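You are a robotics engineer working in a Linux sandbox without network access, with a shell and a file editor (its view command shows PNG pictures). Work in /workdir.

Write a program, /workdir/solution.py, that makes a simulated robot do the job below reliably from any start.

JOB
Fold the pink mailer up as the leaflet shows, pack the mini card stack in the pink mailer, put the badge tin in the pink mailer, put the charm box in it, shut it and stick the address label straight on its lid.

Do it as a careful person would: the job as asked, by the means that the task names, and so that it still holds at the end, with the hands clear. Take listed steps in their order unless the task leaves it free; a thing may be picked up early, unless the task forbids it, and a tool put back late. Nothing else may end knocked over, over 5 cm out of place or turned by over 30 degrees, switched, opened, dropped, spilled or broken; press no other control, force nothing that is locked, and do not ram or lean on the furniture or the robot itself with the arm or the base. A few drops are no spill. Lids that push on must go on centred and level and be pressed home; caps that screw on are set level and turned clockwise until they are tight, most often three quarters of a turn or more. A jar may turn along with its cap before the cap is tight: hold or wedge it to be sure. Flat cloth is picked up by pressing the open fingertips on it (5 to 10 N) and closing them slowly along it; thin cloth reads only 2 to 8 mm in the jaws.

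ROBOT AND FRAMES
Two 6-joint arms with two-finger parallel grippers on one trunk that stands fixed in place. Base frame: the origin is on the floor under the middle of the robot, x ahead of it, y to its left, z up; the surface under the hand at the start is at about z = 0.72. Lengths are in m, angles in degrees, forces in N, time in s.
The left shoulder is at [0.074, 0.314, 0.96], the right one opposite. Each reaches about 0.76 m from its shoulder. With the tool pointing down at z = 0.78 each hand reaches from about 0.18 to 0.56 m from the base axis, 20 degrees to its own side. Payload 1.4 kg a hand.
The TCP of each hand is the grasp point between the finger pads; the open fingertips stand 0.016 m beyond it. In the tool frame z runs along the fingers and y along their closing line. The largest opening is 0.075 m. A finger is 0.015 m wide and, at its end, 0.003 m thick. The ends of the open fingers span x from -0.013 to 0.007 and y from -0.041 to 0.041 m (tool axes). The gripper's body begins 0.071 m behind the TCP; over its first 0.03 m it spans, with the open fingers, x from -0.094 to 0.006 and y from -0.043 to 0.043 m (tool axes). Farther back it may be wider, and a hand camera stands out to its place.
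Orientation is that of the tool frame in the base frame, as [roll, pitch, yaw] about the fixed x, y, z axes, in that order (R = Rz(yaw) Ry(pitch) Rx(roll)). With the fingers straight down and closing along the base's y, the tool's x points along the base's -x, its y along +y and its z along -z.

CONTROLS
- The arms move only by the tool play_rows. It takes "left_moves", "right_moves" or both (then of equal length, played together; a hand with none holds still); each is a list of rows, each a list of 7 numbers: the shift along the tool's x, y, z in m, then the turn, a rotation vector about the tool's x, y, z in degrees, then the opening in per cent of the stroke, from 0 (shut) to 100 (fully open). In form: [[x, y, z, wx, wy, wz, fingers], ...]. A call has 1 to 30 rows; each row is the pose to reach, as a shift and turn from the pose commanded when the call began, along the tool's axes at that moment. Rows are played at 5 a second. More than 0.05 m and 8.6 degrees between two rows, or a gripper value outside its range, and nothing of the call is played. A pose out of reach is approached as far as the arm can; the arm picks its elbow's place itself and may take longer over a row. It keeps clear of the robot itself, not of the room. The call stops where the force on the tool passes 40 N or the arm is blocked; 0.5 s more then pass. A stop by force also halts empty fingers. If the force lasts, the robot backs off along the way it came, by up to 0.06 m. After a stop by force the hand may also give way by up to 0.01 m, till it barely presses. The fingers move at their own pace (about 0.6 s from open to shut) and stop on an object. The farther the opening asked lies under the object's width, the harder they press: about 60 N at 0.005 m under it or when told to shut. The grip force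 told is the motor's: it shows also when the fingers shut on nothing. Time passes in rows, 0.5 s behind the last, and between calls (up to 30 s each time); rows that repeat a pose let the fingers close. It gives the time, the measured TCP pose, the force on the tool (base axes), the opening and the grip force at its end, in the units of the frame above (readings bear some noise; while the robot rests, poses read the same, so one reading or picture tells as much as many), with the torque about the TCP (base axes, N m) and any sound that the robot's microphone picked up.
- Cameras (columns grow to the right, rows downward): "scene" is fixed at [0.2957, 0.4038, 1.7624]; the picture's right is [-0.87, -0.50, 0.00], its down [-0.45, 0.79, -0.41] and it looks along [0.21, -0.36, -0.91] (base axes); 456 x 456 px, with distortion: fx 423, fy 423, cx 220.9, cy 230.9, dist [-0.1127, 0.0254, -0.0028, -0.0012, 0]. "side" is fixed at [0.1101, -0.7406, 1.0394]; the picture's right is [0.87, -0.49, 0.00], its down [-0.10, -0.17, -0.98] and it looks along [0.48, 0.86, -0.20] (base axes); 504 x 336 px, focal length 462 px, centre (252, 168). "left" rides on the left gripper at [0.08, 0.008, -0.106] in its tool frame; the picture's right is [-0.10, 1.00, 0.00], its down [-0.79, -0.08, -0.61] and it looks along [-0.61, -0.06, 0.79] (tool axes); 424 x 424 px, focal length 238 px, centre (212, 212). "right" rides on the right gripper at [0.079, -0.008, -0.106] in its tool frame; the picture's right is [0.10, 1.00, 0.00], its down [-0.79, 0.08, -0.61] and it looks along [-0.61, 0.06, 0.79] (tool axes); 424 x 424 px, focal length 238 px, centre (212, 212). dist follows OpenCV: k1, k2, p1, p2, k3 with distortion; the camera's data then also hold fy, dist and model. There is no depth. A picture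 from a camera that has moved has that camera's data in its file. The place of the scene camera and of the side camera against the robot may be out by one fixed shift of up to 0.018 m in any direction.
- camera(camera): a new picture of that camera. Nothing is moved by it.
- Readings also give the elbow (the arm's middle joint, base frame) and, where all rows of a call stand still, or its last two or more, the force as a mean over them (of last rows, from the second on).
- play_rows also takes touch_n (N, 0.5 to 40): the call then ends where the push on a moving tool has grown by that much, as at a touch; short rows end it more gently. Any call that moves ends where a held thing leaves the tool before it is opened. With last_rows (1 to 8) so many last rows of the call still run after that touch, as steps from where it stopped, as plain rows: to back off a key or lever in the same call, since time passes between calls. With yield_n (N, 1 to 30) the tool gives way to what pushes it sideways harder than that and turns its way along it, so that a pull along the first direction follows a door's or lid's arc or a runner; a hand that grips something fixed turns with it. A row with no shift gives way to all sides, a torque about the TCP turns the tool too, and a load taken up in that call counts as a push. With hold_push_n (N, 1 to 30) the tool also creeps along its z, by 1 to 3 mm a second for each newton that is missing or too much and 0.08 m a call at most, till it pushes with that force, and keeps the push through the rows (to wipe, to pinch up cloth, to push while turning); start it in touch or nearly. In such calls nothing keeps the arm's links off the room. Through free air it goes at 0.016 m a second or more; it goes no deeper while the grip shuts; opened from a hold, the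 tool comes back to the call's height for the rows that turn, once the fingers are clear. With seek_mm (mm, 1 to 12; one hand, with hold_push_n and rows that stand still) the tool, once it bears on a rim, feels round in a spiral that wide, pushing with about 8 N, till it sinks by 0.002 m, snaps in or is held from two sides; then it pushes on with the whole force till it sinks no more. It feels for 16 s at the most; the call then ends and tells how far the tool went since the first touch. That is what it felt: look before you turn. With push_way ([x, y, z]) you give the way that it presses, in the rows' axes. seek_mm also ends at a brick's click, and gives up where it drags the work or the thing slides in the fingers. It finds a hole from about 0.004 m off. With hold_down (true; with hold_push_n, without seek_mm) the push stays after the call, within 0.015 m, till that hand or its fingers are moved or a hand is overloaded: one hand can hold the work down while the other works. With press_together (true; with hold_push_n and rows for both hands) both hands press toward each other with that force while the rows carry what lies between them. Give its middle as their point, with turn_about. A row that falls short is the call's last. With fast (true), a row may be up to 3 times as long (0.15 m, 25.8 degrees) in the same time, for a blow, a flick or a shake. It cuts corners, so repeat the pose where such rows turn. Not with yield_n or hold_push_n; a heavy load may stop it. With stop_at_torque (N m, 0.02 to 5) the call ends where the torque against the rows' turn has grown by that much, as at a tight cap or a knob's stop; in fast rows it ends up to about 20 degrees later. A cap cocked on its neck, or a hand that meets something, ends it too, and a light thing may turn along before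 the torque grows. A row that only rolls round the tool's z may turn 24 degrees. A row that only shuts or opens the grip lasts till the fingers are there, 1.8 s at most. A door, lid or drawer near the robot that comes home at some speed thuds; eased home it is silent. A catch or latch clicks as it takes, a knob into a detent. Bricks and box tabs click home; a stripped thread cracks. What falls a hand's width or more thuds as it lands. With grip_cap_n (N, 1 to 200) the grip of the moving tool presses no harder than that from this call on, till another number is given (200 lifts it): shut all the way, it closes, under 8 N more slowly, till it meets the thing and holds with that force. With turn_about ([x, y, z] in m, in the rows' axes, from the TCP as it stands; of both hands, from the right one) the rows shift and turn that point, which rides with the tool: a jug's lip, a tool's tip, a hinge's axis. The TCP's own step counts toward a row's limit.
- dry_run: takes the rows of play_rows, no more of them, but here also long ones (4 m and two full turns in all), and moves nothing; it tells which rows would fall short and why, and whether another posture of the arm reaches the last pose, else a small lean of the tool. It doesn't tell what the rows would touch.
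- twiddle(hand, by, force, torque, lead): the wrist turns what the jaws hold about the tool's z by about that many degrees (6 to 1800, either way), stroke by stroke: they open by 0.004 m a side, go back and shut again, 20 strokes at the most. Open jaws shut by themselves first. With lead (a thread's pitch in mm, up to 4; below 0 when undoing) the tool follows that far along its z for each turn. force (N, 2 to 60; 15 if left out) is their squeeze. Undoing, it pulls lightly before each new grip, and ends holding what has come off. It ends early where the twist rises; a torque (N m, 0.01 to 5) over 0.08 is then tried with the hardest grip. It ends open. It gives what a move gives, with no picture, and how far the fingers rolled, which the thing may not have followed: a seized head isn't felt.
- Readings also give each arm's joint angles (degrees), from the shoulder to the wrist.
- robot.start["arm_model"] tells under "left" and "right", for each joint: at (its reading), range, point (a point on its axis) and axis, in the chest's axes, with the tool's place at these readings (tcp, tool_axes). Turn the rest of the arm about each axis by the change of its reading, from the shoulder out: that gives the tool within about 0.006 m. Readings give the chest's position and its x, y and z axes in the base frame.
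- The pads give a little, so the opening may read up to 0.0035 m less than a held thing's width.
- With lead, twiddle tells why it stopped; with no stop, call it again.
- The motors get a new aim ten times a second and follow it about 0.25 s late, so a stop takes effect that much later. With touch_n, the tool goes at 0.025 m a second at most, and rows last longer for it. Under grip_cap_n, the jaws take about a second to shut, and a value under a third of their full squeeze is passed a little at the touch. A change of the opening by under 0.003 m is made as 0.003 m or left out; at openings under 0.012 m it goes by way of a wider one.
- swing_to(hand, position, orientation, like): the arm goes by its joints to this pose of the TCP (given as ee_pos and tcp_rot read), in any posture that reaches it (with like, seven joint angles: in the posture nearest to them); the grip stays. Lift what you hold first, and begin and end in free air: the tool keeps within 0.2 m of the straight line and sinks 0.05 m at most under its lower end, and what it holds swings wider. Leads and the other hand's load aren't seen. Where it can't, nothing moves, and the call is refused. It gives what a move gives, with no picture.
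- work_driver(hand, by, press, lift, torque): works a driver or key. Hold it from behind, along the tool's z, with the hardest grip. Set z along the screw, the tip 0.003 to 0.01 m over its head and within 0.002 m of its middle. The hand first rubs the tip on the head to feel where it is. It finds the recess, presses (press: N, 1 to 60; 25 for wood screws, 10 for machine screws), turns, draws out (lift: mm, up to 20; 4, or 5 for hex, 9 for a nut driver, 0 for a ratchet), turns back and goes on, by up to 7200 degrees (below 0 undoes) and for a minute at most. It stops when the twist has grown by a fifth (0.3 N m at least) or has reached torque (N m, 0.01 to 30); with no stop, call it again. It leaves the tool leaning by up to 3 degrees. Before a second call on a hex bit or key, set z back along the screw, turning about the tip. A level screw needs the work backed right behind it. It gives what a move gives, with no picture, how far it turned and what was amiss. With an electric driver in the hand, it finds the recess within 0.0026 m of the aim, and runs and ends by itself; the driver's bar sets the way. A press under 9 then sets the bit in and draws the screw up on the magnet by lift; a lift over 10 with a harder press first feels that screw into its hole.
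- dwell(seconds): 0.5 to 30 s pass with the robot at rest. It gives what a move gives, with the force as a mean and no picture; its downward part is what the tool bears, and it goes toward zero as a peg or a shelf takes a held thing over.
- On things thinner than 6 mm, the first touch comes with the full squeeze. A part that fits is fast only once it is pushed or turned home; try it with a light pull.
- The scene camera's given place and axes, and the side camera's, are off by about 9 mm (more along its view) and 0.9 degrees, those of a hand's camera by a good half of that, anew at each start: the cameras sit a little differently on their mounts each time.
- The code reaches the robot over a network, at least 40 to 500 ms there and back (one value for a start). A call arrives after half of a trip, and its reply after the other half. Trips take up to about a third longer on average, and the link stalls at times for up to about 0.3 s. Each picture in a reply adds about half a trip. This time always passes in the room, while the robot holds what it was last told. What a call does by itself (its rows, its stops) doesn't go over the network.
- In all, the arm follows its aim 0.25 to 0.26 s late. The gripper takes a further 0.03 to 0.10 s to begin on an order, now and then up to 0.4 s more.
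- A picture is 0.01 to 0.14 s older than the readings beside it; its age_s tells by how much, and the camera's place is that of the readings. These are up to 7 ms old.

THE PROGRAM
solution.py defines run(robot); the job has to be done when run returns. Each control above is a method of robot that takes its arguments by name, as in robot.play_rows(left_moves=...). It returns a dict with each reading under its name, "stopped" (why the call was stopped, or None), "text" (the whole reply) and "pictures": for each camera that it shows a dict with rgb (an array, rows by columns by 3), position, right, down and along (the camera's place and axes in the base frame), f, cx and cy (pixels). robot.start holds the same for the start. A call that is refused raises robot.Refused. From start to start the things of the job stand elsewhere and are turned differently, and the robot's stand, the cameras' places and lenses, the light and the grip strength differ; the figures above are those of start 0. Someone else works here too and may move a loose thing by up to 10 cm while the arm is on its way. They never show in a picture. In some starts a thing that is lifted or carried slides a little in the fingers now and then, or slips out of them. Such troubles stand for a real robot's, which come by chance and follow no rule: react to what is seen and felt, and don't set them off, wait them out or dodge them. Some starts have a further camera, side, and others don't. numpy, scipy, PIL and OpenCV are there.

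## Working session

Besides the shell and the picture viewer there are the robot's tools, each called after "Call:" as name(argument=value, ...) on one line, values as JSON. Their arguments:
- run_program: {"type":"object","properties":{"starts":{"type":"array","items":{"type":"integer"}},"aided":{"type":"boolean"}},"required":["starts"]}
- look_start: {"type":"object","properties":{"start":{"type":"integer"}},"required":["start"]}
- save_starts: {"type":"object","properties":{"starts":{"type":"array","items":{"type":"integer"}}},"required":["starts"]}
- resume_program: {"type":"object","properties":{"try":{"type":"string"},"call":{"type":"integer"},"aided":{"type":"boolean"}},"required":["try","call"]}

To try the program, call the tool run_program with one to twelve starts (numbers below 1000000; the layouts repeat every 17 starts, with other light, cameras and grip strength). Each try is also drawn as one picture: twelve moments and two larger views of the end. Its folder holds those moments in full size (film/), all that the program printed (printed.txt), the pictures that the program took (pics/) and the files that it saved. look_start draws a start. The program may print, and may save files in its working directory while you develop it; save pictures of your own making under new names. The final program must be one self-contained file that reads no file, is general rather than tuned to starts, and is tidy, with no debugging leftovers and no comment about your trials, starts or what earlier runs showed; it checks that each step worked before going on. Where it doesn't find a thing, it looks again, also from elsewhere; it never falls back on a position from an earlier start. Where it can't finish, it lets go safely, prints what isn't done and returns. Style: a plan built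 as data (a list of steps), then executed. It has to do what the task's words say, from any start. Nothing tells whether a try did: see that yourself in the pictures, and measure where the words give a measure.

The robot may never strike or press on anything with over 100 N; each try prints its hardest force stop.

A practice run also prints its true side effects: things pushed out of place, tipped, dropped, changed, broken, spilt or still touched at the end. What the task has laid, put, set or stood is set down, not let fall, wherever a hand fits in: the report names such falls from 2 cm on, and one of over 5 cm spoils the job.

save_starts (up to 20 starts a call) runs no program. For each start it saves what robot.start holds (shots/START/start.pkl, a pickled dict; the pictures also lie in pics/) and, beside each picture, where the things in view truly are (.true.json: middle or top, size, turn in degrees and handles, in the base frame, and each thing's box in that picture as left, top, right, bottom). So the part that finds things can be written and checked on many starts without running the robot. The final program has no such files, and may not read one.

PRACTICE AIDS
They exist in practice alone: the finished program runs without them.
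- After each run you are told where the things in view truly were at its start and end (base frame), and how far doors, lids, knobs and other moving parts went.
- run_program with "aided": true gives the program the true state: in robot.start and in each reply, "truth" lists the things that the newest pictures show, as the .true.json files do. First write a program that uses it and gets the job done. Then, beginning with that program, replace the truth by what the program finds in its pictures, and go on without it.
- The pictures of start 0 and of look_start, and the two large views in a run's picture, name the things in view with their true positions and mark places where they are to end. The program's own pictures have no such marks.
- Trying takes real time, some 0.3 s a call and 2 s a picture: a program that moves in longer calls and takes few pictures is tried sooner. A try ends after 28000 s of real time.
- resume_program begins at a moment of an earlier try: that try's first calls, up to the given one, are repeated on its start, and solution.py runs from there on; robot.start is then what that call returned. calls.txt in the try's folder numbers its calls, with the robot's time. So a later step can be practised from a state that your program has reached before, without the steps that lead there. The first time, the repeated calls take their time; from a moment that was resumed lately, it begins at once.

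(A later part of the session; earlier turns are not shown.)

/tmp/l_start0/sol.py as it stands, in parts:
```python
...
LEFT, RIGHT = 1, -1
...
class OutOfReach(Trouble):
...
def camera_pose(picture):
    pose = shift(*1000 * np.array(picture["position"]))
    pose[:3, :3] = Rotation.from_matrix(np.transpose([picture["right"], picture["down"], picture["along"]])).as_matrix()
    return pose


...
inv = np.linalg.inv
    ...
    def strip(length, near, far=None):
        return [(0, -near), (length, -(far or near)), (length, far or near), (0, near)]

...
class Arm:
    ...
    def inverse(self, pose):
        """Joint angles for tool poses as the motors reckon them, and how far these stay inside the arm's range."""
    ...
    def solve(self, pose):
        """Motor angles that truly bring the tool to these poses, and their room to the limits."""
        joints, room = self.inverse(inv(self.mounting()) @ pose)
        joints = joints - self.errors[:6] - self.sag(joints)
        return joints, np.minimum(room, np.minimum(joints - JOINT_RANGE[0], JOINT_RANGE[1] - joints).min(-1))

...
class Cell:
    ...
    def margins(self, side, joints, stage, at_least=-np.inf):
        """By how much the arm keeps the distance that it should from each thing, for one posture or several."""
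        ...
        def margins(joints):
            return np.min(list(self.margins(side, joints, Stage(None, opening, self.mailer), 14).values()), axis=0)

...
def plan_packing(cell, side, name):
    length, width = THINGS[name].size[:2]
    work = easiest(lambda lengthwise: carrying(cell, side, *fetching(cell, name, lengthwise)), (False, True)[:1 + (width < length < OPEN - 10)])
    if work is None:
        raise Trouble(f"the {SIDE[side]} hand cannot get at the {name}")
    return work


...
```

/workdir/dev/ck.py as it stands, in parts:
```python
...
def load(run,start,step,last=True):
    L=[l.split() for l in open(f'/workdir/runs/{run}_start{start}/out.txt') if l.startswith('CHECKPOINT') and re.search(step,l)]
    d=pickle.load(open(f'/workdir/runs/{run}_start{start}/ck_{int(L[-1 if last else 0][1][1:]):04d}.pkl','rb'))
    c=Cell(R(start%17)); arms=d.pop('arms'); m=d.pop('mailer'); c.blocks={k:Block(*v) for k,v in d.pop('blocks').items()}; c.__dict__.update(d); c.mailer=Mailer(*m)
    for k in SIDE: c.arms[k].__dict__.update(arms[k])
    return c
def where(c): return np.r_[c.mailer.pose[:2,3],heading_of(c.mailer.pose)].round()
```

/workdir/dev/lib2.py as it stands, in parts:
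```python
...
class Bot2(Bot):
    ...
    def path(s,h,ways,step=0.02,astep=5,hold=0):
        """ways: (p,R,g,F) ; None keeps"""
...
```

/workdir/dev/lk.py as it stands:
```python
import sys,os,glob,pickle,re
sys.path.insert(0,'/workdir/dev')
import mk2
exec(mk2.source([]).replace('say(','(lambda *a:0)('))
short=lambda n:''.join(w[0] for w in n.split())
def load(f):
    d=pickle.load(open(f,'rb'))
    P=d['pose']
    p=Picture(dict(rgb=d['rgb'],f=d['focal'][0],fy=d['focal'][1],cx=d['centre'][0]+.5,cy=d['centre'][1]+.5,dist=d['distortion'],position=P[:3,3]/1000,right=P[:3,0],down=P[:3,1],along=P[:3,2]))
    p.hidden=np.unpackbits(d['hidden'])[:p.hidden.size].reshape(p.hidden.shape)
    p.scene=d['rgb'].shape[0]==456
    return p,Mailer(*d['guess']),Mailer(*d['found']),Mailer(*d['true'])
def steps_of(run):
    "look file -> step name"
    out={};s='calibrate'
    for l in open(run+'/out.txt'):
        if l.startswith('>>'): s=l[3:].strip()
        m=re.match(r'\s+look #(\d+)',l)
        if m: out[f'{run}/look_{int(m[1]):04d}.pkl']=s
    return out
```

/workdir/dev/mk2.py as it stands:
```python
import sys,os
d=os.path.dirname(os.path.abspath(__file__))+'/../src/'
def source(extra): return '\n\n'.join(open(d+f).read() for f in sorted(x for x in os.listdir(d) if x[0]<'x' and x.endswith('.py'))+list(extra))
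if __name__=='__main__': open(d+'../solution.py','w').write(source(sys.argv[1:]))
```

View /workdir/v/a.png

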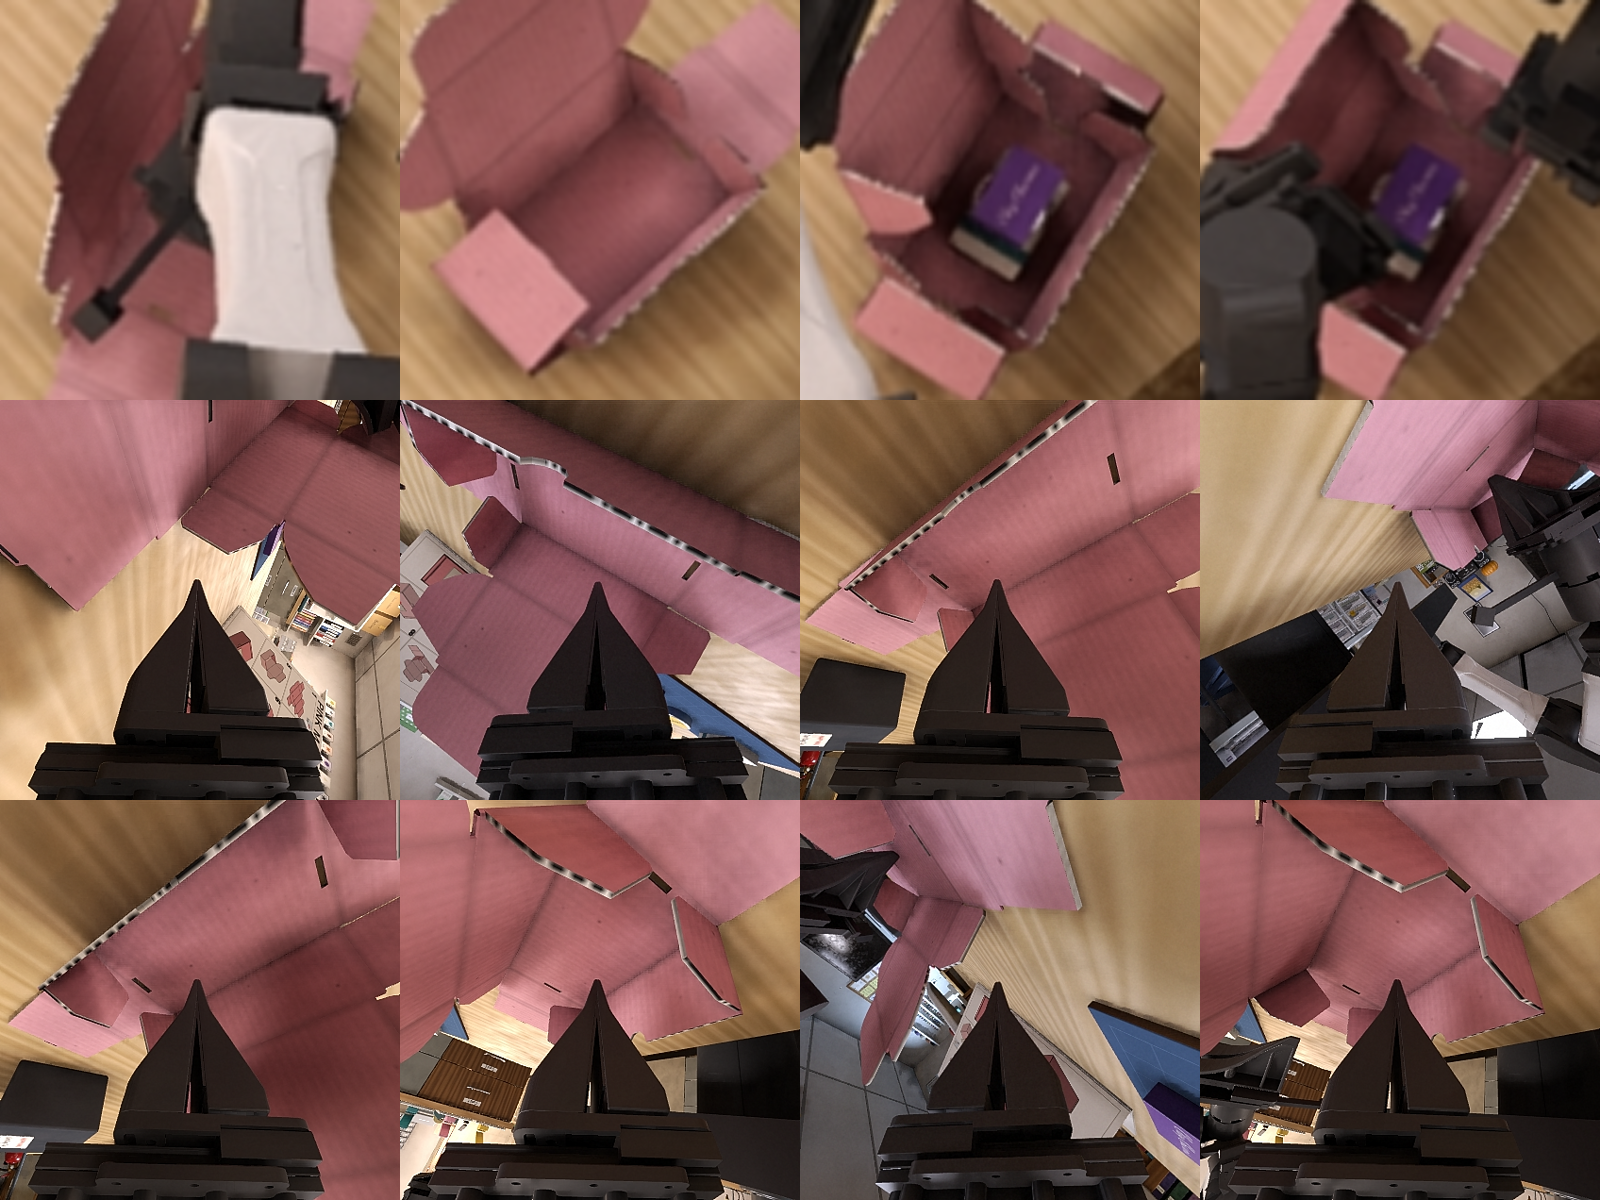

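```bash
cd /workdir; for s in 3 4 11 14 0; do echo "=== $s"; sed -n '/>> pack/,/>> fold_wing/p' runs/047_start$s/out.txt | grep -v "thread\|CHECK\|recovered\| done \|route\| look " | sed -E 's/\|.*//; s/ +/ /g; s/ lag.*//' | cut -c1-130 | head -24; done
```

```text
=== 3
>> pack mini card stack
 found #649 mini card stack 0.69 [ 1.9 -10.6 0.3]
#651 t1070 at tip[ 70.8 280.5 13.9] err[-1.1 0.2 1.3] F[-2.5 -2.9 1.1] w74.2
#653 t1072 grip tip[ 72.2 282.5 14. ] err[0.2 2.1 1.4] F[ 0.7 -0.1 1. ] w54.1
#660 t1085 down tip[ 4.9 -1.5 12. ] err[-2. -1.5 -1.4] F[-0.3 -0.4 0.7] w54.1
 found #665 mini card stack 0.66 [ 0.3 3.6 -0.3]
 things mcs[ 2. 9. 11.] -90/0 bt[-22. 291. 14.] 67/0 cb[-103. 340. 14.] 72/0 al[ 11. -364. 75.] -72/0
>> pack badge tin
 found #670 badge tin 1.0 [ 1. -2.2 -79.7]
#672 t1104 at tip[ 17.5 229.8 26.1] err[ 38.8 -58.5 15.6] F[-3.3 1.1 1. ] w71.7
#674 t1106 grip tip[ 19.8 227.9 26.8] err[ 41.4 -60.4 16.3] F[0.3 0.6 0.8] w44.5
 TROUBLE the badge tin is not in the fingers
>> pack badge tin
 found #682 badge tin 1.0 [ 0.7 -2.1 -79.7]
#684 t1121 at tip[ 17.5 231.2 24.7] err[ 39.1 -57.6 14.8] F[-2.2 1. 1.1] w72.0
#686 t1123 grip tip[ 19.4 229.7 25.4] err[ 41.3 -59.2 15.7] F[-1.7 1.6 1.2] w45.1
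 TROUBLE the badge tin is not in the fingers
 things mcs[ 2. 9. 11.] -90/0 bt[-22. 291. 14.] 67/0 cb[-103. 340. 14.] 72/0 al[ 11. -364. 75.] -72/0
>> pack charm box
 found #695 charm box 0.6 [-0.5 -5.2 -3.5]
#697 t1139 at tip[-55.2 268. 12.5] err[ 48.7 -66.9 2.7] F[-5.3 6.1 21.5] w61.4
#699 t1141 grip tip[-49.4 257.7 10.2] err[ 55.1 -77.3 0.4] F[-0.3 -0.8 3.6] w34.2
 TROUBLE the charm box is not in the fingers
>> pack charm box
=== 4
>> pack mini card stack
 found #677 mini card stack 0.75 [-1.9 -6.1 -0.1]
#679 t1072 at tip[197.7 327.7 33.8] err[ 35. -42.4 24. ] F[0.2 0.1 1.2] w73.7
#681 t1075 grip tip[193.2 326. 27.9] err[ 31.2 -44.1 18.2] F[-3.6 -0.7 1.4] w43.8
 TROUBLE the mini card stack is not in the fingers
>> pack mini card stack
 found #689 mini card stack 0.83 [-1.4 -5.2 -0.8]
#691 t1088 at tip[197.5 328. 31.5] err[ 34.2 -43.1 21.6] F[-1.9 -0.5 0.5] w74.2
#693 t1090 grip tip[194.3 326.6 28.6] err[ 31.8 -44.5 18.8] F[3. 0.6 0.5] w45.5
 TROUBLE the mini card stack is not in the fingers
 things mcs[166. 376. 14.] -86/0 bt[ 76. 357. 14.] 80/0 cb[-14. 386. 14.] 85/0 al[ 106. -409. 75.] 89/0
>> pack badge tin
 found #703 badge tin 1.0 [ -3.5 -3. -79.6]
#705 t1106 at tip[107.4 311.4 25.8] err[ 35. -42.4 16. ] F[-3. -0.1 0.4] w71.9
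#707 t1108 grip tip[107.8 311. 24.1] err[ 35.7 -42.9 14.3] F[ 0.4 -0.3 0.7] w44.7
 TROUBLE the badge tin is not in the fingers
>> pack badge tin
 found #715 badge tin 1.0 [ -3. -3. -79.6]
#717 t1121 at tip[107.6 310.8 23.9] err[ 34.7 -43. 14.1] F[-3.2 0.9 1.2] w72.2
#719 t1123 grip tip[108.8 311.2 24.1] err[ 36.2 -42.7 14.4] F[-1. 0.4 0.2] w48.1
 TROUBLE the badge tin is not in the fingers
 things mcs[166. 376. 14.] -86/0 bt[ 76. 357. 14.] 80/0 cb[-14. 386. 14.] 85/0 al[ 106. -409. 75.] 89/0
>> pack charm box
 found #730 charm box 0.69 [-2.6 -7.6 0.9]
=== 11
>> pack mini card stack
 found #694 mini card stack 0.72 [ 2.2 -9.5 -0.2]
#696 t1109 at tip[204.3 254.1 12.1] err[2.1 2.9 0.1] F[ 0.1 -0.8 1.8] w73.8
#698 t1111 grip tip[202.6 255.1 10.6] err[ 0.8 3.8 -1.3] F[-2.4 0.5 1.1] w54.4
 LOOK FAILED
#708 t1127 down tip[ 8.3 1.5 13.1] err[1.4 1.3 0.3] F[-1.3 1. 1.4] w54.0
 found #713 mini card stack 0.61 [ 0.5 -6.9 -1.4]
 things mcs[ 8. -0. 11.] -89/0 bt[110. 272. 14.] 60/0 cb[ 35. 330. 14.] 65/0 al[ 23. -374. 75.] 89/0
>> pack badge tin
 found #717 badge tin 1.0 [ 1.9 -3. -80.3]
#719 t1144 at tip[111.8 270.5 9.8] err[0.5 1.3 0. ] F[-1.8 -0.3 0.2] w72.0
#721 t1147 grip tip[113.1 271.1 9. ] err[ 2. 1.7 -0.7] F[-1.3 -0.2 1.6] w50.4
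#727 t1158 down tip[ 7.5 2. 25.1] err[ 0.6 1.8 -3.1] F[ 0.7 -1.1 1.2] w50.4
 found #732 badge tin 1.0 [ -0.4 -5. -80. ]
 things mcs[ 8. -0. 11.] -89/0 bt[ 6. -0. 27.] -11/0 cb[ 35. 330. 14.] 65/0 al[ 23. -374. 75.] 89/0
>> pack charm box
 found #736 charm box 0.81 [ 2.1 -4.2 -0.3]
#738 t1174 at tip[ 30.6 333.7 8.7] err[ 0.4 3. -1.4] F[-1.2 -0.5 1.2] w61.9
#740 t1176 grip tip[ 28.2 334.1 7. ] err[-1.3 3.3 -3. ] F[-0.6 -0.6 2.4] w34.9
 TROUBLE the charm box is not in the fingers
>> pack charm box
 found #749 charm box 0.55 [-3.9 -8.8 -0.1]
 found #752 charm box 0.82 [ 1.1 -7.5 -1.5]
#754 t1194 at tip[118.2 310.7 7.8] err[-1.7 1.1 -2. ] F[-1. 0.1 1.5] w61.6
=== 14
>> pack mini card stack
 found #700 mini card stack 0.8 [ 3.8 -2.5 -0.6]
#702 t1186 at tip[ 22.7 495.9 9.1] err[-0.9 -0.3 -0.8] F[-2.4 -1.1 1.1] w74.3
#704 t1190 grip tip[ 26.1 495.4 8.2] err[ 2.4 -0.8 -1.7] F[-0.9 -0.7 -0.1] w53.5
 RESCUE {'rbe': (78, 93.0)}
#710 t1203 down tip[ 7.3 1. 12.4] err[0.2 1. 0. ] F[ 1. -1.1 2.2] w53.5
 found #715 mini card stack 0.54 [ 0.3 -5. -0.9]
 things mcs[ 8. 1. 11.] -90/0 bt[ 33. 407. 14.] -14/0 cb[ -3. 320. 14.] -9/0 al[ 130. -273. 75.] -89/0
>> pack badge tin
 found #719 badge tin 1.0 [ 1.1 -4.1 -79.3]
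 found #722 badge tin 1.0 [ 0.4 -3.2 -79.3]
#724 t1226 at tip[ 1.6 502.8 7.5] err[-0.1 -0.8 -1.2] F[0.8 0.4 1.1] w74.5
#726 t1228 grip tip[ 1.3 501.8 6.3] err[-0.7 -1.9 -2.5] F[-0.3 0.1 0.3] w50.4
#732 t1241 down tip[ 7. 0.4 27.5] err[-0. 0.5 -0.8] F[ 0.2 -0.7 1.4] w50.4
 found #737 badge tin 1.0 [ -0.5 -1.9 -80.3]
 things mcs[ 8. 1. 11.] -90/0 bt[ 7. -6. 27.] -10/0 cb[ -3. 320. 14.] -9/0 al[ 130. -273. 75.] -89/0
>> pack charm box
 found #741 charm box 0.31 False
 found #747 charm box 0.31 False
 found #753 charm box 0.31 False
 found #759 charm box 0.31 False
 TROUBLE the charm box does not stay where it was seen
>> pack charm box
 found #767 charm box 0.31 False
=== 0
>> pack mini card stack
 TROUBLE the arms cannot get at the work
>> pack mini card stack
 TROUBLE the arms cannot get at the work
 things mcs[424. 163. 14.] 32/0 bt[364. 234. 14.] 18/0 cb[350. 327. 14.] 23/0 al[ -1. -273. 75.] 32/0
>> pack badge tin
 found #626 badge tin 1.0 [ 0.3 -4.3 -80.8]
#628 t1133 at tip[362.3 230.2 10.8] err[-0.7 0.2 0.4] F[-3.4 2.4 0.6] w71.7
#630 t1135 grip tip[365.3 229.3 11.1] err[ 2.3 -0.8 0.7] F[ 2.6 -0.9 0.7] w50.4
#636 t1148 down tip[ 7.5 1.9 12.7] err[ 0.3 1.9 -0.2] F[-0.8 -0. 2.3] w50.4
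 found #641 badge tin 1.0 [ -0.5 -1.5 -80.3]
 things mcs[424. 163. 14.] 32/0 bt[ 6. 1. 11.] -10/0 cb[350. 327. 14.] 23/0 al[ -1. -273. 75.] 32/0
>> pack charm box
 found #646 charm box 0.82 [-0.9 -4.5 -1.7]
#648 t1167 at tip[347.3 325.1 10.3] err[ 1. -0.4 0.9] F[-3. 1.1 2.1] w61.9
#650 t1169 grip tip[350.3 325.1 10.4] err[ 3.8 -0.6 1. ] F[ 1.6 -0.9 2.1] w41.6
#656 t1182 down tip[ 8.4 -0.1 29.7] err[ 1.2 -0.1 2. ] F[-0.4 -0.7 3. ] w41.3
 found #661 charm box 0.94 [ 2. -4.6 -0.7]
 things mcs[424. 163. 14.] 32/0 bt[ 6. 1. 11.] -10/0 cb[ 7. -2. 27.] -90/0 al[ -1. -273. 75.] 32/0
>> fold_wing 1
```

```bash
cd /workdir; cat dev/ck.py; sed -n '/>> pack mini/,/TROUBLE/p' runs/047_start4/out.txt | cut -c1-210 | head; sed -n '/>> pack badge/,/TROUBLE/p' runs/047_start3/out.txt | cut -c1-210 | head -8; sed -n 676,682p runs/047_start4/calls.txt; ls runs/047_start4/pics | awk -F_ '$1>=0' | wc -l
```

```text
"""load(run,start,step-regex) -> Cell at that checkpoint"""
from t3 import *
import re,glob
def load(run,start,step,last=True):
    L=[l.split() for l in open(f'/workdir/runs/{run}_start{start}/out.txt') if l.startswith('CHECKPOINT') and re.search(step,l)]
    d=pickle.load(open(f'/workdir/runs/{run}_start{start}/ck_{int(L[-1 if last else 0][1][1:]):04d}.pkl','rb'))
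    c=Cell(R(start%17)); arms=d.pop('arms'); m=d.pop('mailer'); c.blocks={k:Block(*v) for k,v in d.pop('blocks').items()}; c.__dict__.update(d); c.mailer=Mailer(*m)
    for k in SIDE: c.arms[k].__dict__.update(arms[k])
    return c
def where(c): return np.r_[c.mailer.pose[:2,3],heading_of(c.mailer.pose)].round()
>> pack mini card stack
   found #677 mini card stack 0.75 [-1.9 -6.1 -0.1]
#679 t1072 at tip[197.7 327.7  33.8] err[ 35.  -42.4  24. ] F[0.2 0.1 1.2] w73.7 lag [61. 13.] | [394. -31. 721.] 1.0 0 rfe~=89 fw~=84 row~=52 rwt~=4.0 riw~=75 rbe~=84 lfe=82 bw=64 low=51 lwt=26 liw=73 lbe=78 l
#681 t1075 grip tip[193.2 326.   27.9] err[ 31.2 -44.1  18.2] F[-3.6 -0.7  1.4] w43.8 lag [58. 13.] | [394. -31. 721.] 1.0 0 rfe~=89 fw~=84 row~=52 rwt~=4.0 riw~=75 rbe~=84 lfe=82 bw=64 low=51 lwt=26 liw=73 lbe
   TROUBLE the mini card stack is not in the fingers
>> pack mini card stack
   found #689 mini card stack 0.83 [-1.4 -5.2 -0.8]
#691 t1088 at tip[197.5 328.   31.5] err[ 34.2 -43.1  21.6] F[-1.9 -0.5  0.5] w74.2 lag [59. 13.] | [394. -31. 721.] 1.0 0 rfe~=89 fw~=84 row~=52 rwt~=4.0 riw~=75 rbe~=84 lfe=82 bw=64 low=51 lwt=26 liw=73 lbe=7
#693 t1090 grip tip[194.3 326.6  28.6] err[ 31.8 -44.5  18.8] F[3.  0.6 0.5] w45.5 lag [59. 13.] | [394. -31. 721.] 1.0 0 rfe~=89 fw~=84 row~=52 rwt~=4.0 riw~=75 rbe~=84 lfe=82 bw=64 low=51 lwt=26 liw=73 lbe=78
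   TROUBLE the mini card stack is not in the fingers
>> pack badge tin
   found #670 badge tin 1.0 [  1.   -2.2 -79.7]
#672 t1104 at tip[ 17.5 229.8  26.1] err[ 38.8 -58.5  15.6] F[-3.3  1.1  1. ] w71.7 lag [72. 20.] | [ 371. -131.  721.] 0.0 0 llw=15 lbe=80 lwt=3.0 liw=72 low=45 bw=72 fw=81 row~=51 rfe~=95 rwt~=14 rbe~=81 riw~
#674 t1106 grip tip[ 19.8 227.9  26.8] err[ 41.4 -60.4  16.3] F[0.3 0.6 0.8] w44.5 lag [75. 21.] | [ 371. -131.  721.] 0.0 0 llw=15 lbe=80 lwt=3.0 liw=72 low=45 bw=72 fw=81 row~=51 rfe~=95 rwt~=14 rbe~=81 riw~=
   TROUBLE the badge tin is not in the fingers
>> pack badge tin
   found #682 badge tin 1.0 [  0.7  -2.1 -79.7]
#684 t1121 at tip[ 17.5 231.2  24.7] err[ 39.1 -57.6  14.8] F[-2.2  1.   1.1] w72.0 lag [72. 20.] | [ 371. -131.  721.] 0.0 0 llw=15 lbe=80 lwt=3.0 liw=72 low=45 bw=72 fw=81 row~=51 rfe~=95 rwt~=14 rbe~=81 riw~
676 1069.6 s dwell
677 1069.7 s camera
678 1072.5 s play_rows
679 1072.6 s camera
680 1074.7 s play_rows
681 1074.7 s camera
682 1076.3 s play_rows
508
```

```bash
cd /workdir/dev; python3 - <<'E'
from ck import *
import json
for s,step,name,n in ((4,'upright 1','mini card stack',679),(3,'pack mini','badge tin',672),(11,'upright 1','mini card stack',696)):
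    try: c=load('047',s,step)
    except Exception as e: print(s,e); continue
    w=plan_packing(c,LEFT,name); arm=c.arms[LEFT]
    print(s,where(c),c.places[name][:3,3].round())
    for st in w.stages[0]: 
        q,room=arm.solve(st.poses); print('  plan',q.round(),room.round(), {k:round(float(v)) for k,v in c.margins(LEFT,q,st).items() if v<15})
    import glob
    for f in sorted(glob.glob(f'/workdir/runs/047_start{s}/pics/*left.json')):
        k=int(os.path.basename(f).split('_')[0])
        if n-3<=k<=n+2:
            P=camera_pose(json.load(open(f)))@inv(arm.lens); print('  pic',k,arm.inverse(P)[0].round(),P[:3,3].round())
E
```

```text
4 [391. -29.   1.] [548. 350. 720.]
  plan [ -7.  57.  58.  63.  76. -93.] 19.0 {}
  plan [ -6.  62.  62.  54.  76. -92.] 23.0 {'table': 14, 'badge tin': 7}
  plan [ -6.  61.  62.  56.  76. -92.] 22.0 {}
  plan [ -7.  56.  54.  68.  76. -93.] 16.0 {}
  pic 677 [37. 41. 93. 29. 69. -0.] [375. -13. 801.]
3 [ 369. -132.   -0.] [348. 159. 720.]
  plan [ 27.  18. 127.  20.  94.  13.] 48.0 {}
  plan [ 27.  28. 128.   9.  94.  13.] 47.0 {'table': 15}
  plan [ 27.  26. 128.  11.  94.  13.] 47.0 {}
  plan [ 27.  13. 125.  27.  94.  13.] 50.0 {}
11 [391. -91.   2.] [586. 173. 720.]
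  plan [ 18.  64.  47.  62. 111.  96.] 11.0 {}
  plan [ 16.  69.  50.  54. 111.  95.] 13.0 {'table': 12, 'badge tin': 2}
  plan [ 16.  67.  49.  55. 111.  95.] 13.0 {'badge tin': 12}
  plan [ 18.  62.  43.  67. 111.  97.] 9.0 {}
```

```bash
cd /workdir/dev; python3 - <<'E'
from ck import *
import json,glob
ims=[]
for s,step,n in ((4,'upright 1',679),(3,'pack mini',672)):
    c=load('047',s,step); arm=c.arms[LEFT]
    calls=[l.split() for l in open(f'/workdir/runs/047_start{s}/calls.txt')]
    cams=[int(l[0]) for l in calls if l[-1]=='camera']
    fs=sorted(glob.glob(f'/workdir/runs/047_start{s}/pics/*.json'))
    print(len(cams),len(fs),[os.path.basename(f) for f in fs[-3:]], list(json.load(open(fs[-1]))))
    fs=[f for f in fs if 'true' not in f and not os.path.basename(f).startswith('000')]
    print(len(fs))
    for k,f in zip(cams,fs):
        if n-3<=k<=n+2:
            P=camera_pose(json.load(open(f)))@inv(arm.lens); print('  pic',k,f[-14:],arm.inverse(P)[0].round(),P[:3,3].round()); ims.append(cv2.resize(cv2.imread(f[:-4]+'png'),(300,300)))
cv2.imwrite('/workdir/v/a.png',np.hstack(ims))
E
```

```text
250 254 ['836_left.json', '839_scene.json', '846_scene.json'] ['position', 'right', 'down', 'along', 'f', 'cx', 'cy', 'fy', 'dist', 'model', 'age_s']
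250
  pic 677 /715_left.json [ -7.  57.  55.  60.  64. -92.] [585. 334. 822.]
  pic 679 /717_left.json [ -5.  61.  60.  51.  63. -90.] [588. 308. 774.]
  pic 681 /719_left.json [ -4.  62.  60.  51.  64. -90.] [584. 306. 768.]
248 252 ['826_left.json', '829_scene.json', '836_scene.json'] ['position', 'right', 'down', 'along', 'f', 'cx', 'cy', 'fy', 'dist', 'model', 'age_s']
248
  pic 670 /711_left.json [ 25.  17. 131.   2.  82.  15.] [369. 119. 807.]
  pic 672 /713_left.json [ 26.  28. 129.  -7.  82.  16.] [384. 102. 764.]
  pic 674 /715_left.json [ 26.  28. 129.  -7.  82.  17.] [386. 100. 765.]
```

```bash
cd /workdir; awk '/^#660 /,/^#672 /' runs/047_start3/out.txt | cut -c1-150; sed -n 660,673p runs/047_start3/calls.txt | tr '\n' ';'; echo; grep -n "lag" runs/047_start4/out.txt | sed -E 's/tip.*lag/lag/; s/\|.*//' | tail -22 | head -14 | tr '\n' ' '; grep -n STOP runs/047_start4/out.txt | cut -c1-250; grep -h STOP runs/047_*/out.txt | sed -E 's/#[0-9]+//; s/[0-9.]+/N/g' | cut -c1-200 | sort | uniq -c
```

```text
#660 t1085 down tip[ 4.9 -1.5 12. ] err[-2.  -1.5 -1.4] F[-0.3 -0.4  0.7] w54.1 lag [4. 0.] | [ 371. -131.  721.] 0.0 0 llw~=15 lbe=80 lwt~=3.0 liw~=7
   found #665 mini card stack 0.66 [ 0.3  3.6 -0.3]
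#665 t1092 done | [ 371. -131.  721.] 0.0 0 llw~=15 lbe~=80 lwt~=3.0 liw=72 low~=45 bw=72 fw=81 row=51 rfe=95 rwt=14 rbe=81 riw=72 lfe=92
   things mcs[ 2.  9. 11.] -90/0 bt[-22. 291.  14.] 67/0 cb[-103.  340.   14.] 72/0 al[  11. -364.   75.] -72/0
CHECKPOINT #666 t1093 pack mini card stack
>> pack badge tin
   found #670 badge tin 1.0 [  1.   -2.2 -79.7]
#672 t1104 at tip[ 17.5 229.8  26.1] err[ 38.8 -58.5  15.6] F[-3.3  1.1  1. ] w71.7 lag [72. 20.] | [ 371. -131.  721.] 0.0 0 llw=15 lbe=80 lwt=3.0 li
660 1085.4 s camera;661 1086.8 s play_rows;662 1090.0 s play_rows;663 1090.8 s play_rows;664 1091.9 s dwell;665 1092.0 s camera;666 1093.3 s dwell;667 1096.8 s play_rows;668 1100.3 s play_rows;669 1101.4 s dwell;670 1101.4 s camera;671 1104.3 s play_rows;672 1104.4 s camera;673 1106.4 s play_rows;
641:#649 t1029 roll lag [13.  2.]  642:#651 t1031 roll lag [12.  1.]  643:#653 t1033 roll lag [2. 1.]  644:#655 t1034 roll lag [31.  4.]  645:#657 t1041 pinch lag [31.  3.]  646:#659 t1043 pinch lag [31.  3.]  647:#661 t1044 pinch lag [32.  3.]  662:#679 t1072 at lag [61. 13.]  663:#681 t1075 grip lag [58. 13.]  669:#691 t1088 at lag [59. 13.]  670:#693 t1090 grip lag [59. 13.]  679:#705 t1106 at lag [52. 13.]  680:#707 t1108 grip lag [53. 13.]  686:#717 t1121 at lag [52. 13.]  87:   STOP #159 stopped in row 7 (right hand): the arm was blocked (hand on something outside); the commanded pose is now the measured one []
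476:   STOP #359 None ["row 2 (row 2: the arm would meet the robot's body; short by 0.007 m and 4.0 degrees)"]
648:   STOP #662 stopped in row 4 (right hand): the force on the tool passed its limit at 48 N (the readings are from after the stop); the commanded pose is now the measured one []
1050:   STOP #773 None ['row 4 (row 4: joint 6 at its end (1 is at the shoulder); short by 0.003 m and 6.0 degrees)']
      8    STOP  None ["row N (row N: the arm would meet the robot's body; short by N m and N degrees)"]
      2    STOP  None ['row N (row N: joint N at its end (N is at the shoulder); short by N m and N degrees)']
      4    STOP  None ['row N (row N: the arm would meet the other arm; short by N m and N degrees)']
      4    STOP  stopped in row N (left hand): the arm was blocked (hand on something outside); the commanded pose is now the measured one []
      2    STOP  stopped in row N (left hand): the force on the tool passed its limit at N N (the readings are from after the stop); the commanded pose is now the measured one []
      1    STOP  stopped in row N (left hand): the held thing left the tool; the commanded pose is now the measured one []
      4    STOP  stopped in row N (right hand): the arm was blocked (hand on something outside); the commanded pose is now the measured one []
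      6    STOP  stopped in row N (right hand): the force on the tool passed its limit at N N (the readings are from after the stop); the commanded pose is now the measured one []
```

```bash
cd /workdir; grep -c STOP runs/047_start3/out.txt; grep STOP runs/047_start3/out.txt | cut -c1-90; for d in runs/047_*; do awk -v s=${d##*start} '/^>>/{st=$0} / look #/{p=q; q=$2" "$3" "$4} /LOOK FAILED/{print s, st, p, "|", q}' $d/out.txt; done | cut -c1-100
python3 - <<'E'
import sys,json; sys.path.insert(0,'/workdir/dev')
from lk import *
calls=[l.split() for l in open('runs/047_start14/calls.txt')]
cams=[int(l[0]) for l in calls if l[-1]=='camera']
fs=[f for f in sorted(glob.glob('runs/047_start14/pics/*.png')) if not os.path.basename(f).startswith('000')]
print(fs[cams.index(741)]); cv2.imwrite('v/a.png',cv2.imread(fs[cams.index(741)]))
E
```

```text
2
   STOP #634 stopped in row 1 (right hand): the force on the tool passed its limit at 40 N
   STOP #769 None ['row 16 (row 16: joint 4 at its end (1 is at the shoulder); short by 0.
0 >> roll_in 1 #450 180 0.52 | #451 180 0.52
0 >> crease_tuck #683 38 0.65 | #684 39 0.56
11 >> pack mini card stack #703 25 0.85 | #704 25 0.85
11 >> pack charm box #760 60 0.51 | #761 55 0.56
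11 >> fold_wing 1 #785 65 0.37 | #786 70 0.37
12 >> fold_ear -1 -1 #183 80 0.60 | #184 80 0.59
12 >> hoist 1 #378 131 0.15 | #379 134 0.16
12 >> crease_tuck #784 13 0.75 | #785 22 0.77
13 >> roll_in 1 #465 154 0.59 | #466 153 0.60
13 >> hoist -1 #561 239 0.53 | #562 239 0.53
13 >> fold_wing 1 #750 62 0.40 | #751 66 0.39
13 >> crease_tuck #810 78 0.58 | #811 79 0.53
14 >> carry_over 1 146 #231 68 0.43 | #232 68 0.43
14 >> hoist -1 #574 239 0.60 | #575 239 0.59
15 >> pry front wall #109 84 0.60 | #110 84 0.59
15 >> fold_ear -1 -1 #270 247 0.47 | #271 247 0.47
15 >> pry right inner wall #720 143 0.56 | #721 142 0.56
3 >> carry_over 1 146 #184 204 0.54 | #185 203 0.55
3 >> crease_tuck #762 14 0.90 | #763 14 0.85
4 >> fold_ear 1 -1 #325 231 0.50 | #326 232 0.50
4 >> roll_in -1 #636 93 0.16 | #637 93 0.16
4 >> crease_tuck #793 21 0.99 | #794 21 0.99
6 >> pack mini card stack #684 64 0.22 | #685 66 0.27
6 >> fold_wing 1 #748 61 0.49 | #749 59 0.49
8 >> pry front wall #107 80 0.60 | #108 80 0.60
8 >> fold_wing 1 #693 74 0.54 | #694 73 0.55
runs/047_start14/pics/784_left.png
```

View /workdir/v/a.png

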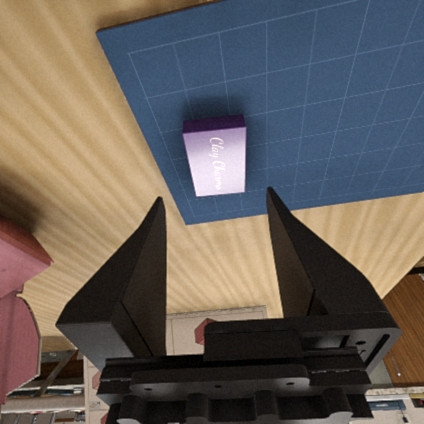

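```bash
cd /workdir; python3 - <<'E'
import re,glob,numpy as np
R=[]
for f in glob.glob('runs/047_*/out.txt'):
    for l in open(f):
        if l.startswith('>>'): st=l[3:].strip()
        m=re.match(r'\s+look #(\d+) (\d+) ([\d.]+) d\[([^]]*)\] moved\[([^]]*)\] ±([\d.]+)',l)
        if m:
            num=lambda s:np.array(re.findall(r'-?[\d.]+(?:e[-+]\d+)?',s),float)
            d=num(m[4]); R.append((int(m[2]),float(m[3]),np.hypot(d[0],d[1]),abs(d[2]),abs(d[5]),float(m[6]),np.linalg.norm(num(m[5])[:2]),f[14:16],m[1],st))
A=np.array([r[:7] for r in R])
for lo,hi in ((0,.3),(.3,.45),(.45,.55),(.55,.6),(.6,.7),(.7,.8),(.8,1.1)):
    for a,b in ((0,30),(30,70),(70,1000)):
        k=(A[:,1]>=lo)&(A[:,1]<hi)&(A[:,0]>=a)&(A[:,0]<b)
        if k.any(): print(lo,a,k.sum(),'xy',np.percentile(A[k,2],[50,90,100]).round(1),'z',np.percentile(A[k,3],[50,100]).round(1),'yaw',np.percentile(A[k,4],[50,100]).round(1))
for r in R:
    if r[2]>6 and r[1]>.55: print(*[round(x,2) if isinstance(x,float) else x for x in r])
E
```

```text
0 30 2 xy [36.5 37.2 37.3] z [2.2 2.2] yaw [9.8 9.9]
0 70 17 xy [67.5 83.8 91.6] z [0.4 1.7] yaw [17.4 30.6]
0.3 30 5 xy [ 7.6 21.4 21.4] z [1.4 3.6] yaw [1.4 1.5]
0.3 70 1 xy [3.7 3.7 3.7] z [1.1 1.1] yaw [0.6 0.6]
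0.45 30 3 xy [5.5 8.6 9.4] z [0.7 0.7] yaw [0.5 0.9]
0.45 70 11 xy [ 7.  15.6 15.6] z [1.8 6.7] yaw [0.7 4.2]
0.55 30 2 xy [5.4 7.1 7.5] z [0.7 1.1] yaw [1.  1.3]
0.55 70 10 xy [ 2.3  5.2 12.6] z [0.6 2.2] yaw [0.4 3.1]
0.6 30 7 xy [ 4.4  9.6 11.1] z [0.7 1.6] yaw [0.4 3.6]
0.6 70 38 xy [2.3 3.7 7.1] z [0.4 3.2] yaw [0.3 1.2]
0.7 0 2 xy [1.9 2.  2. ] z [1.3 1.4] yaw [0.4 0.6]
0.7 30 12 xy [2.1 3.5 3.7] z [0.3 1. ] yaw [0.2 0.4]
0.7 70 89 xy [ 1.9  4.4 18.6] z [0.6 3.5] yaw [0.3 2.5]
0.8 0 6 xy [2.4 4.6 4.7] z [0.5 1.2] yaw [0.6 0.8]
0.8 30 71 xy [2.1 4.2 8.7] z [0.5 2. ] yaw [0.3 3.7]
0.8 70 921 xy [1.7 3.  9. ] z [0.6 5.2] yaw [0.3 2.7]
95 0.77 6.67 0.5 2.5 2.8 10.92 12 174 swing_front_wall 112 20
181 0.89 8.99 3.2 0.9 1.4 10.89 12 675 hoist -1
55 0.56 7.5 0.3 0.7 2.4 7.5 11 761 pack charm box
45 0.67 8.67 0.2 1.1 5.5 6.01 11 824 crease_tuck
106 0.71 18.58 0.1 0.7 4.6 13.73 3/ 749 fold_wing -1
135 0.84 8.17 0.4 1.9 3.6 7.54 13 250 carry_over -1 146
125 0.88 6.12 1.0 0.4 2.1 5.99 13 396 hoist 1
163 0.77 6.14 0.2 0.6 1.1 2.92 13 768 fold_wing -1
46 0.89 8.75 0.5 0.7 7.9 9.27 13 798 crease_tuck
35 0.81 6.41 0.6 3.7 8.8 6.02 8/ 723 crease_tuck
96 0.69 7.12 1.0 0.3 4.9 8.52 6/ 181 carry_over 1 146
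110 0.71 11.4 2.9 1.2 4.8 13.34 15 190 carry_over 1 146
58 0.68 11.1 1.6 3.6 7.7 11.9 15 1196 crease_tuck
```

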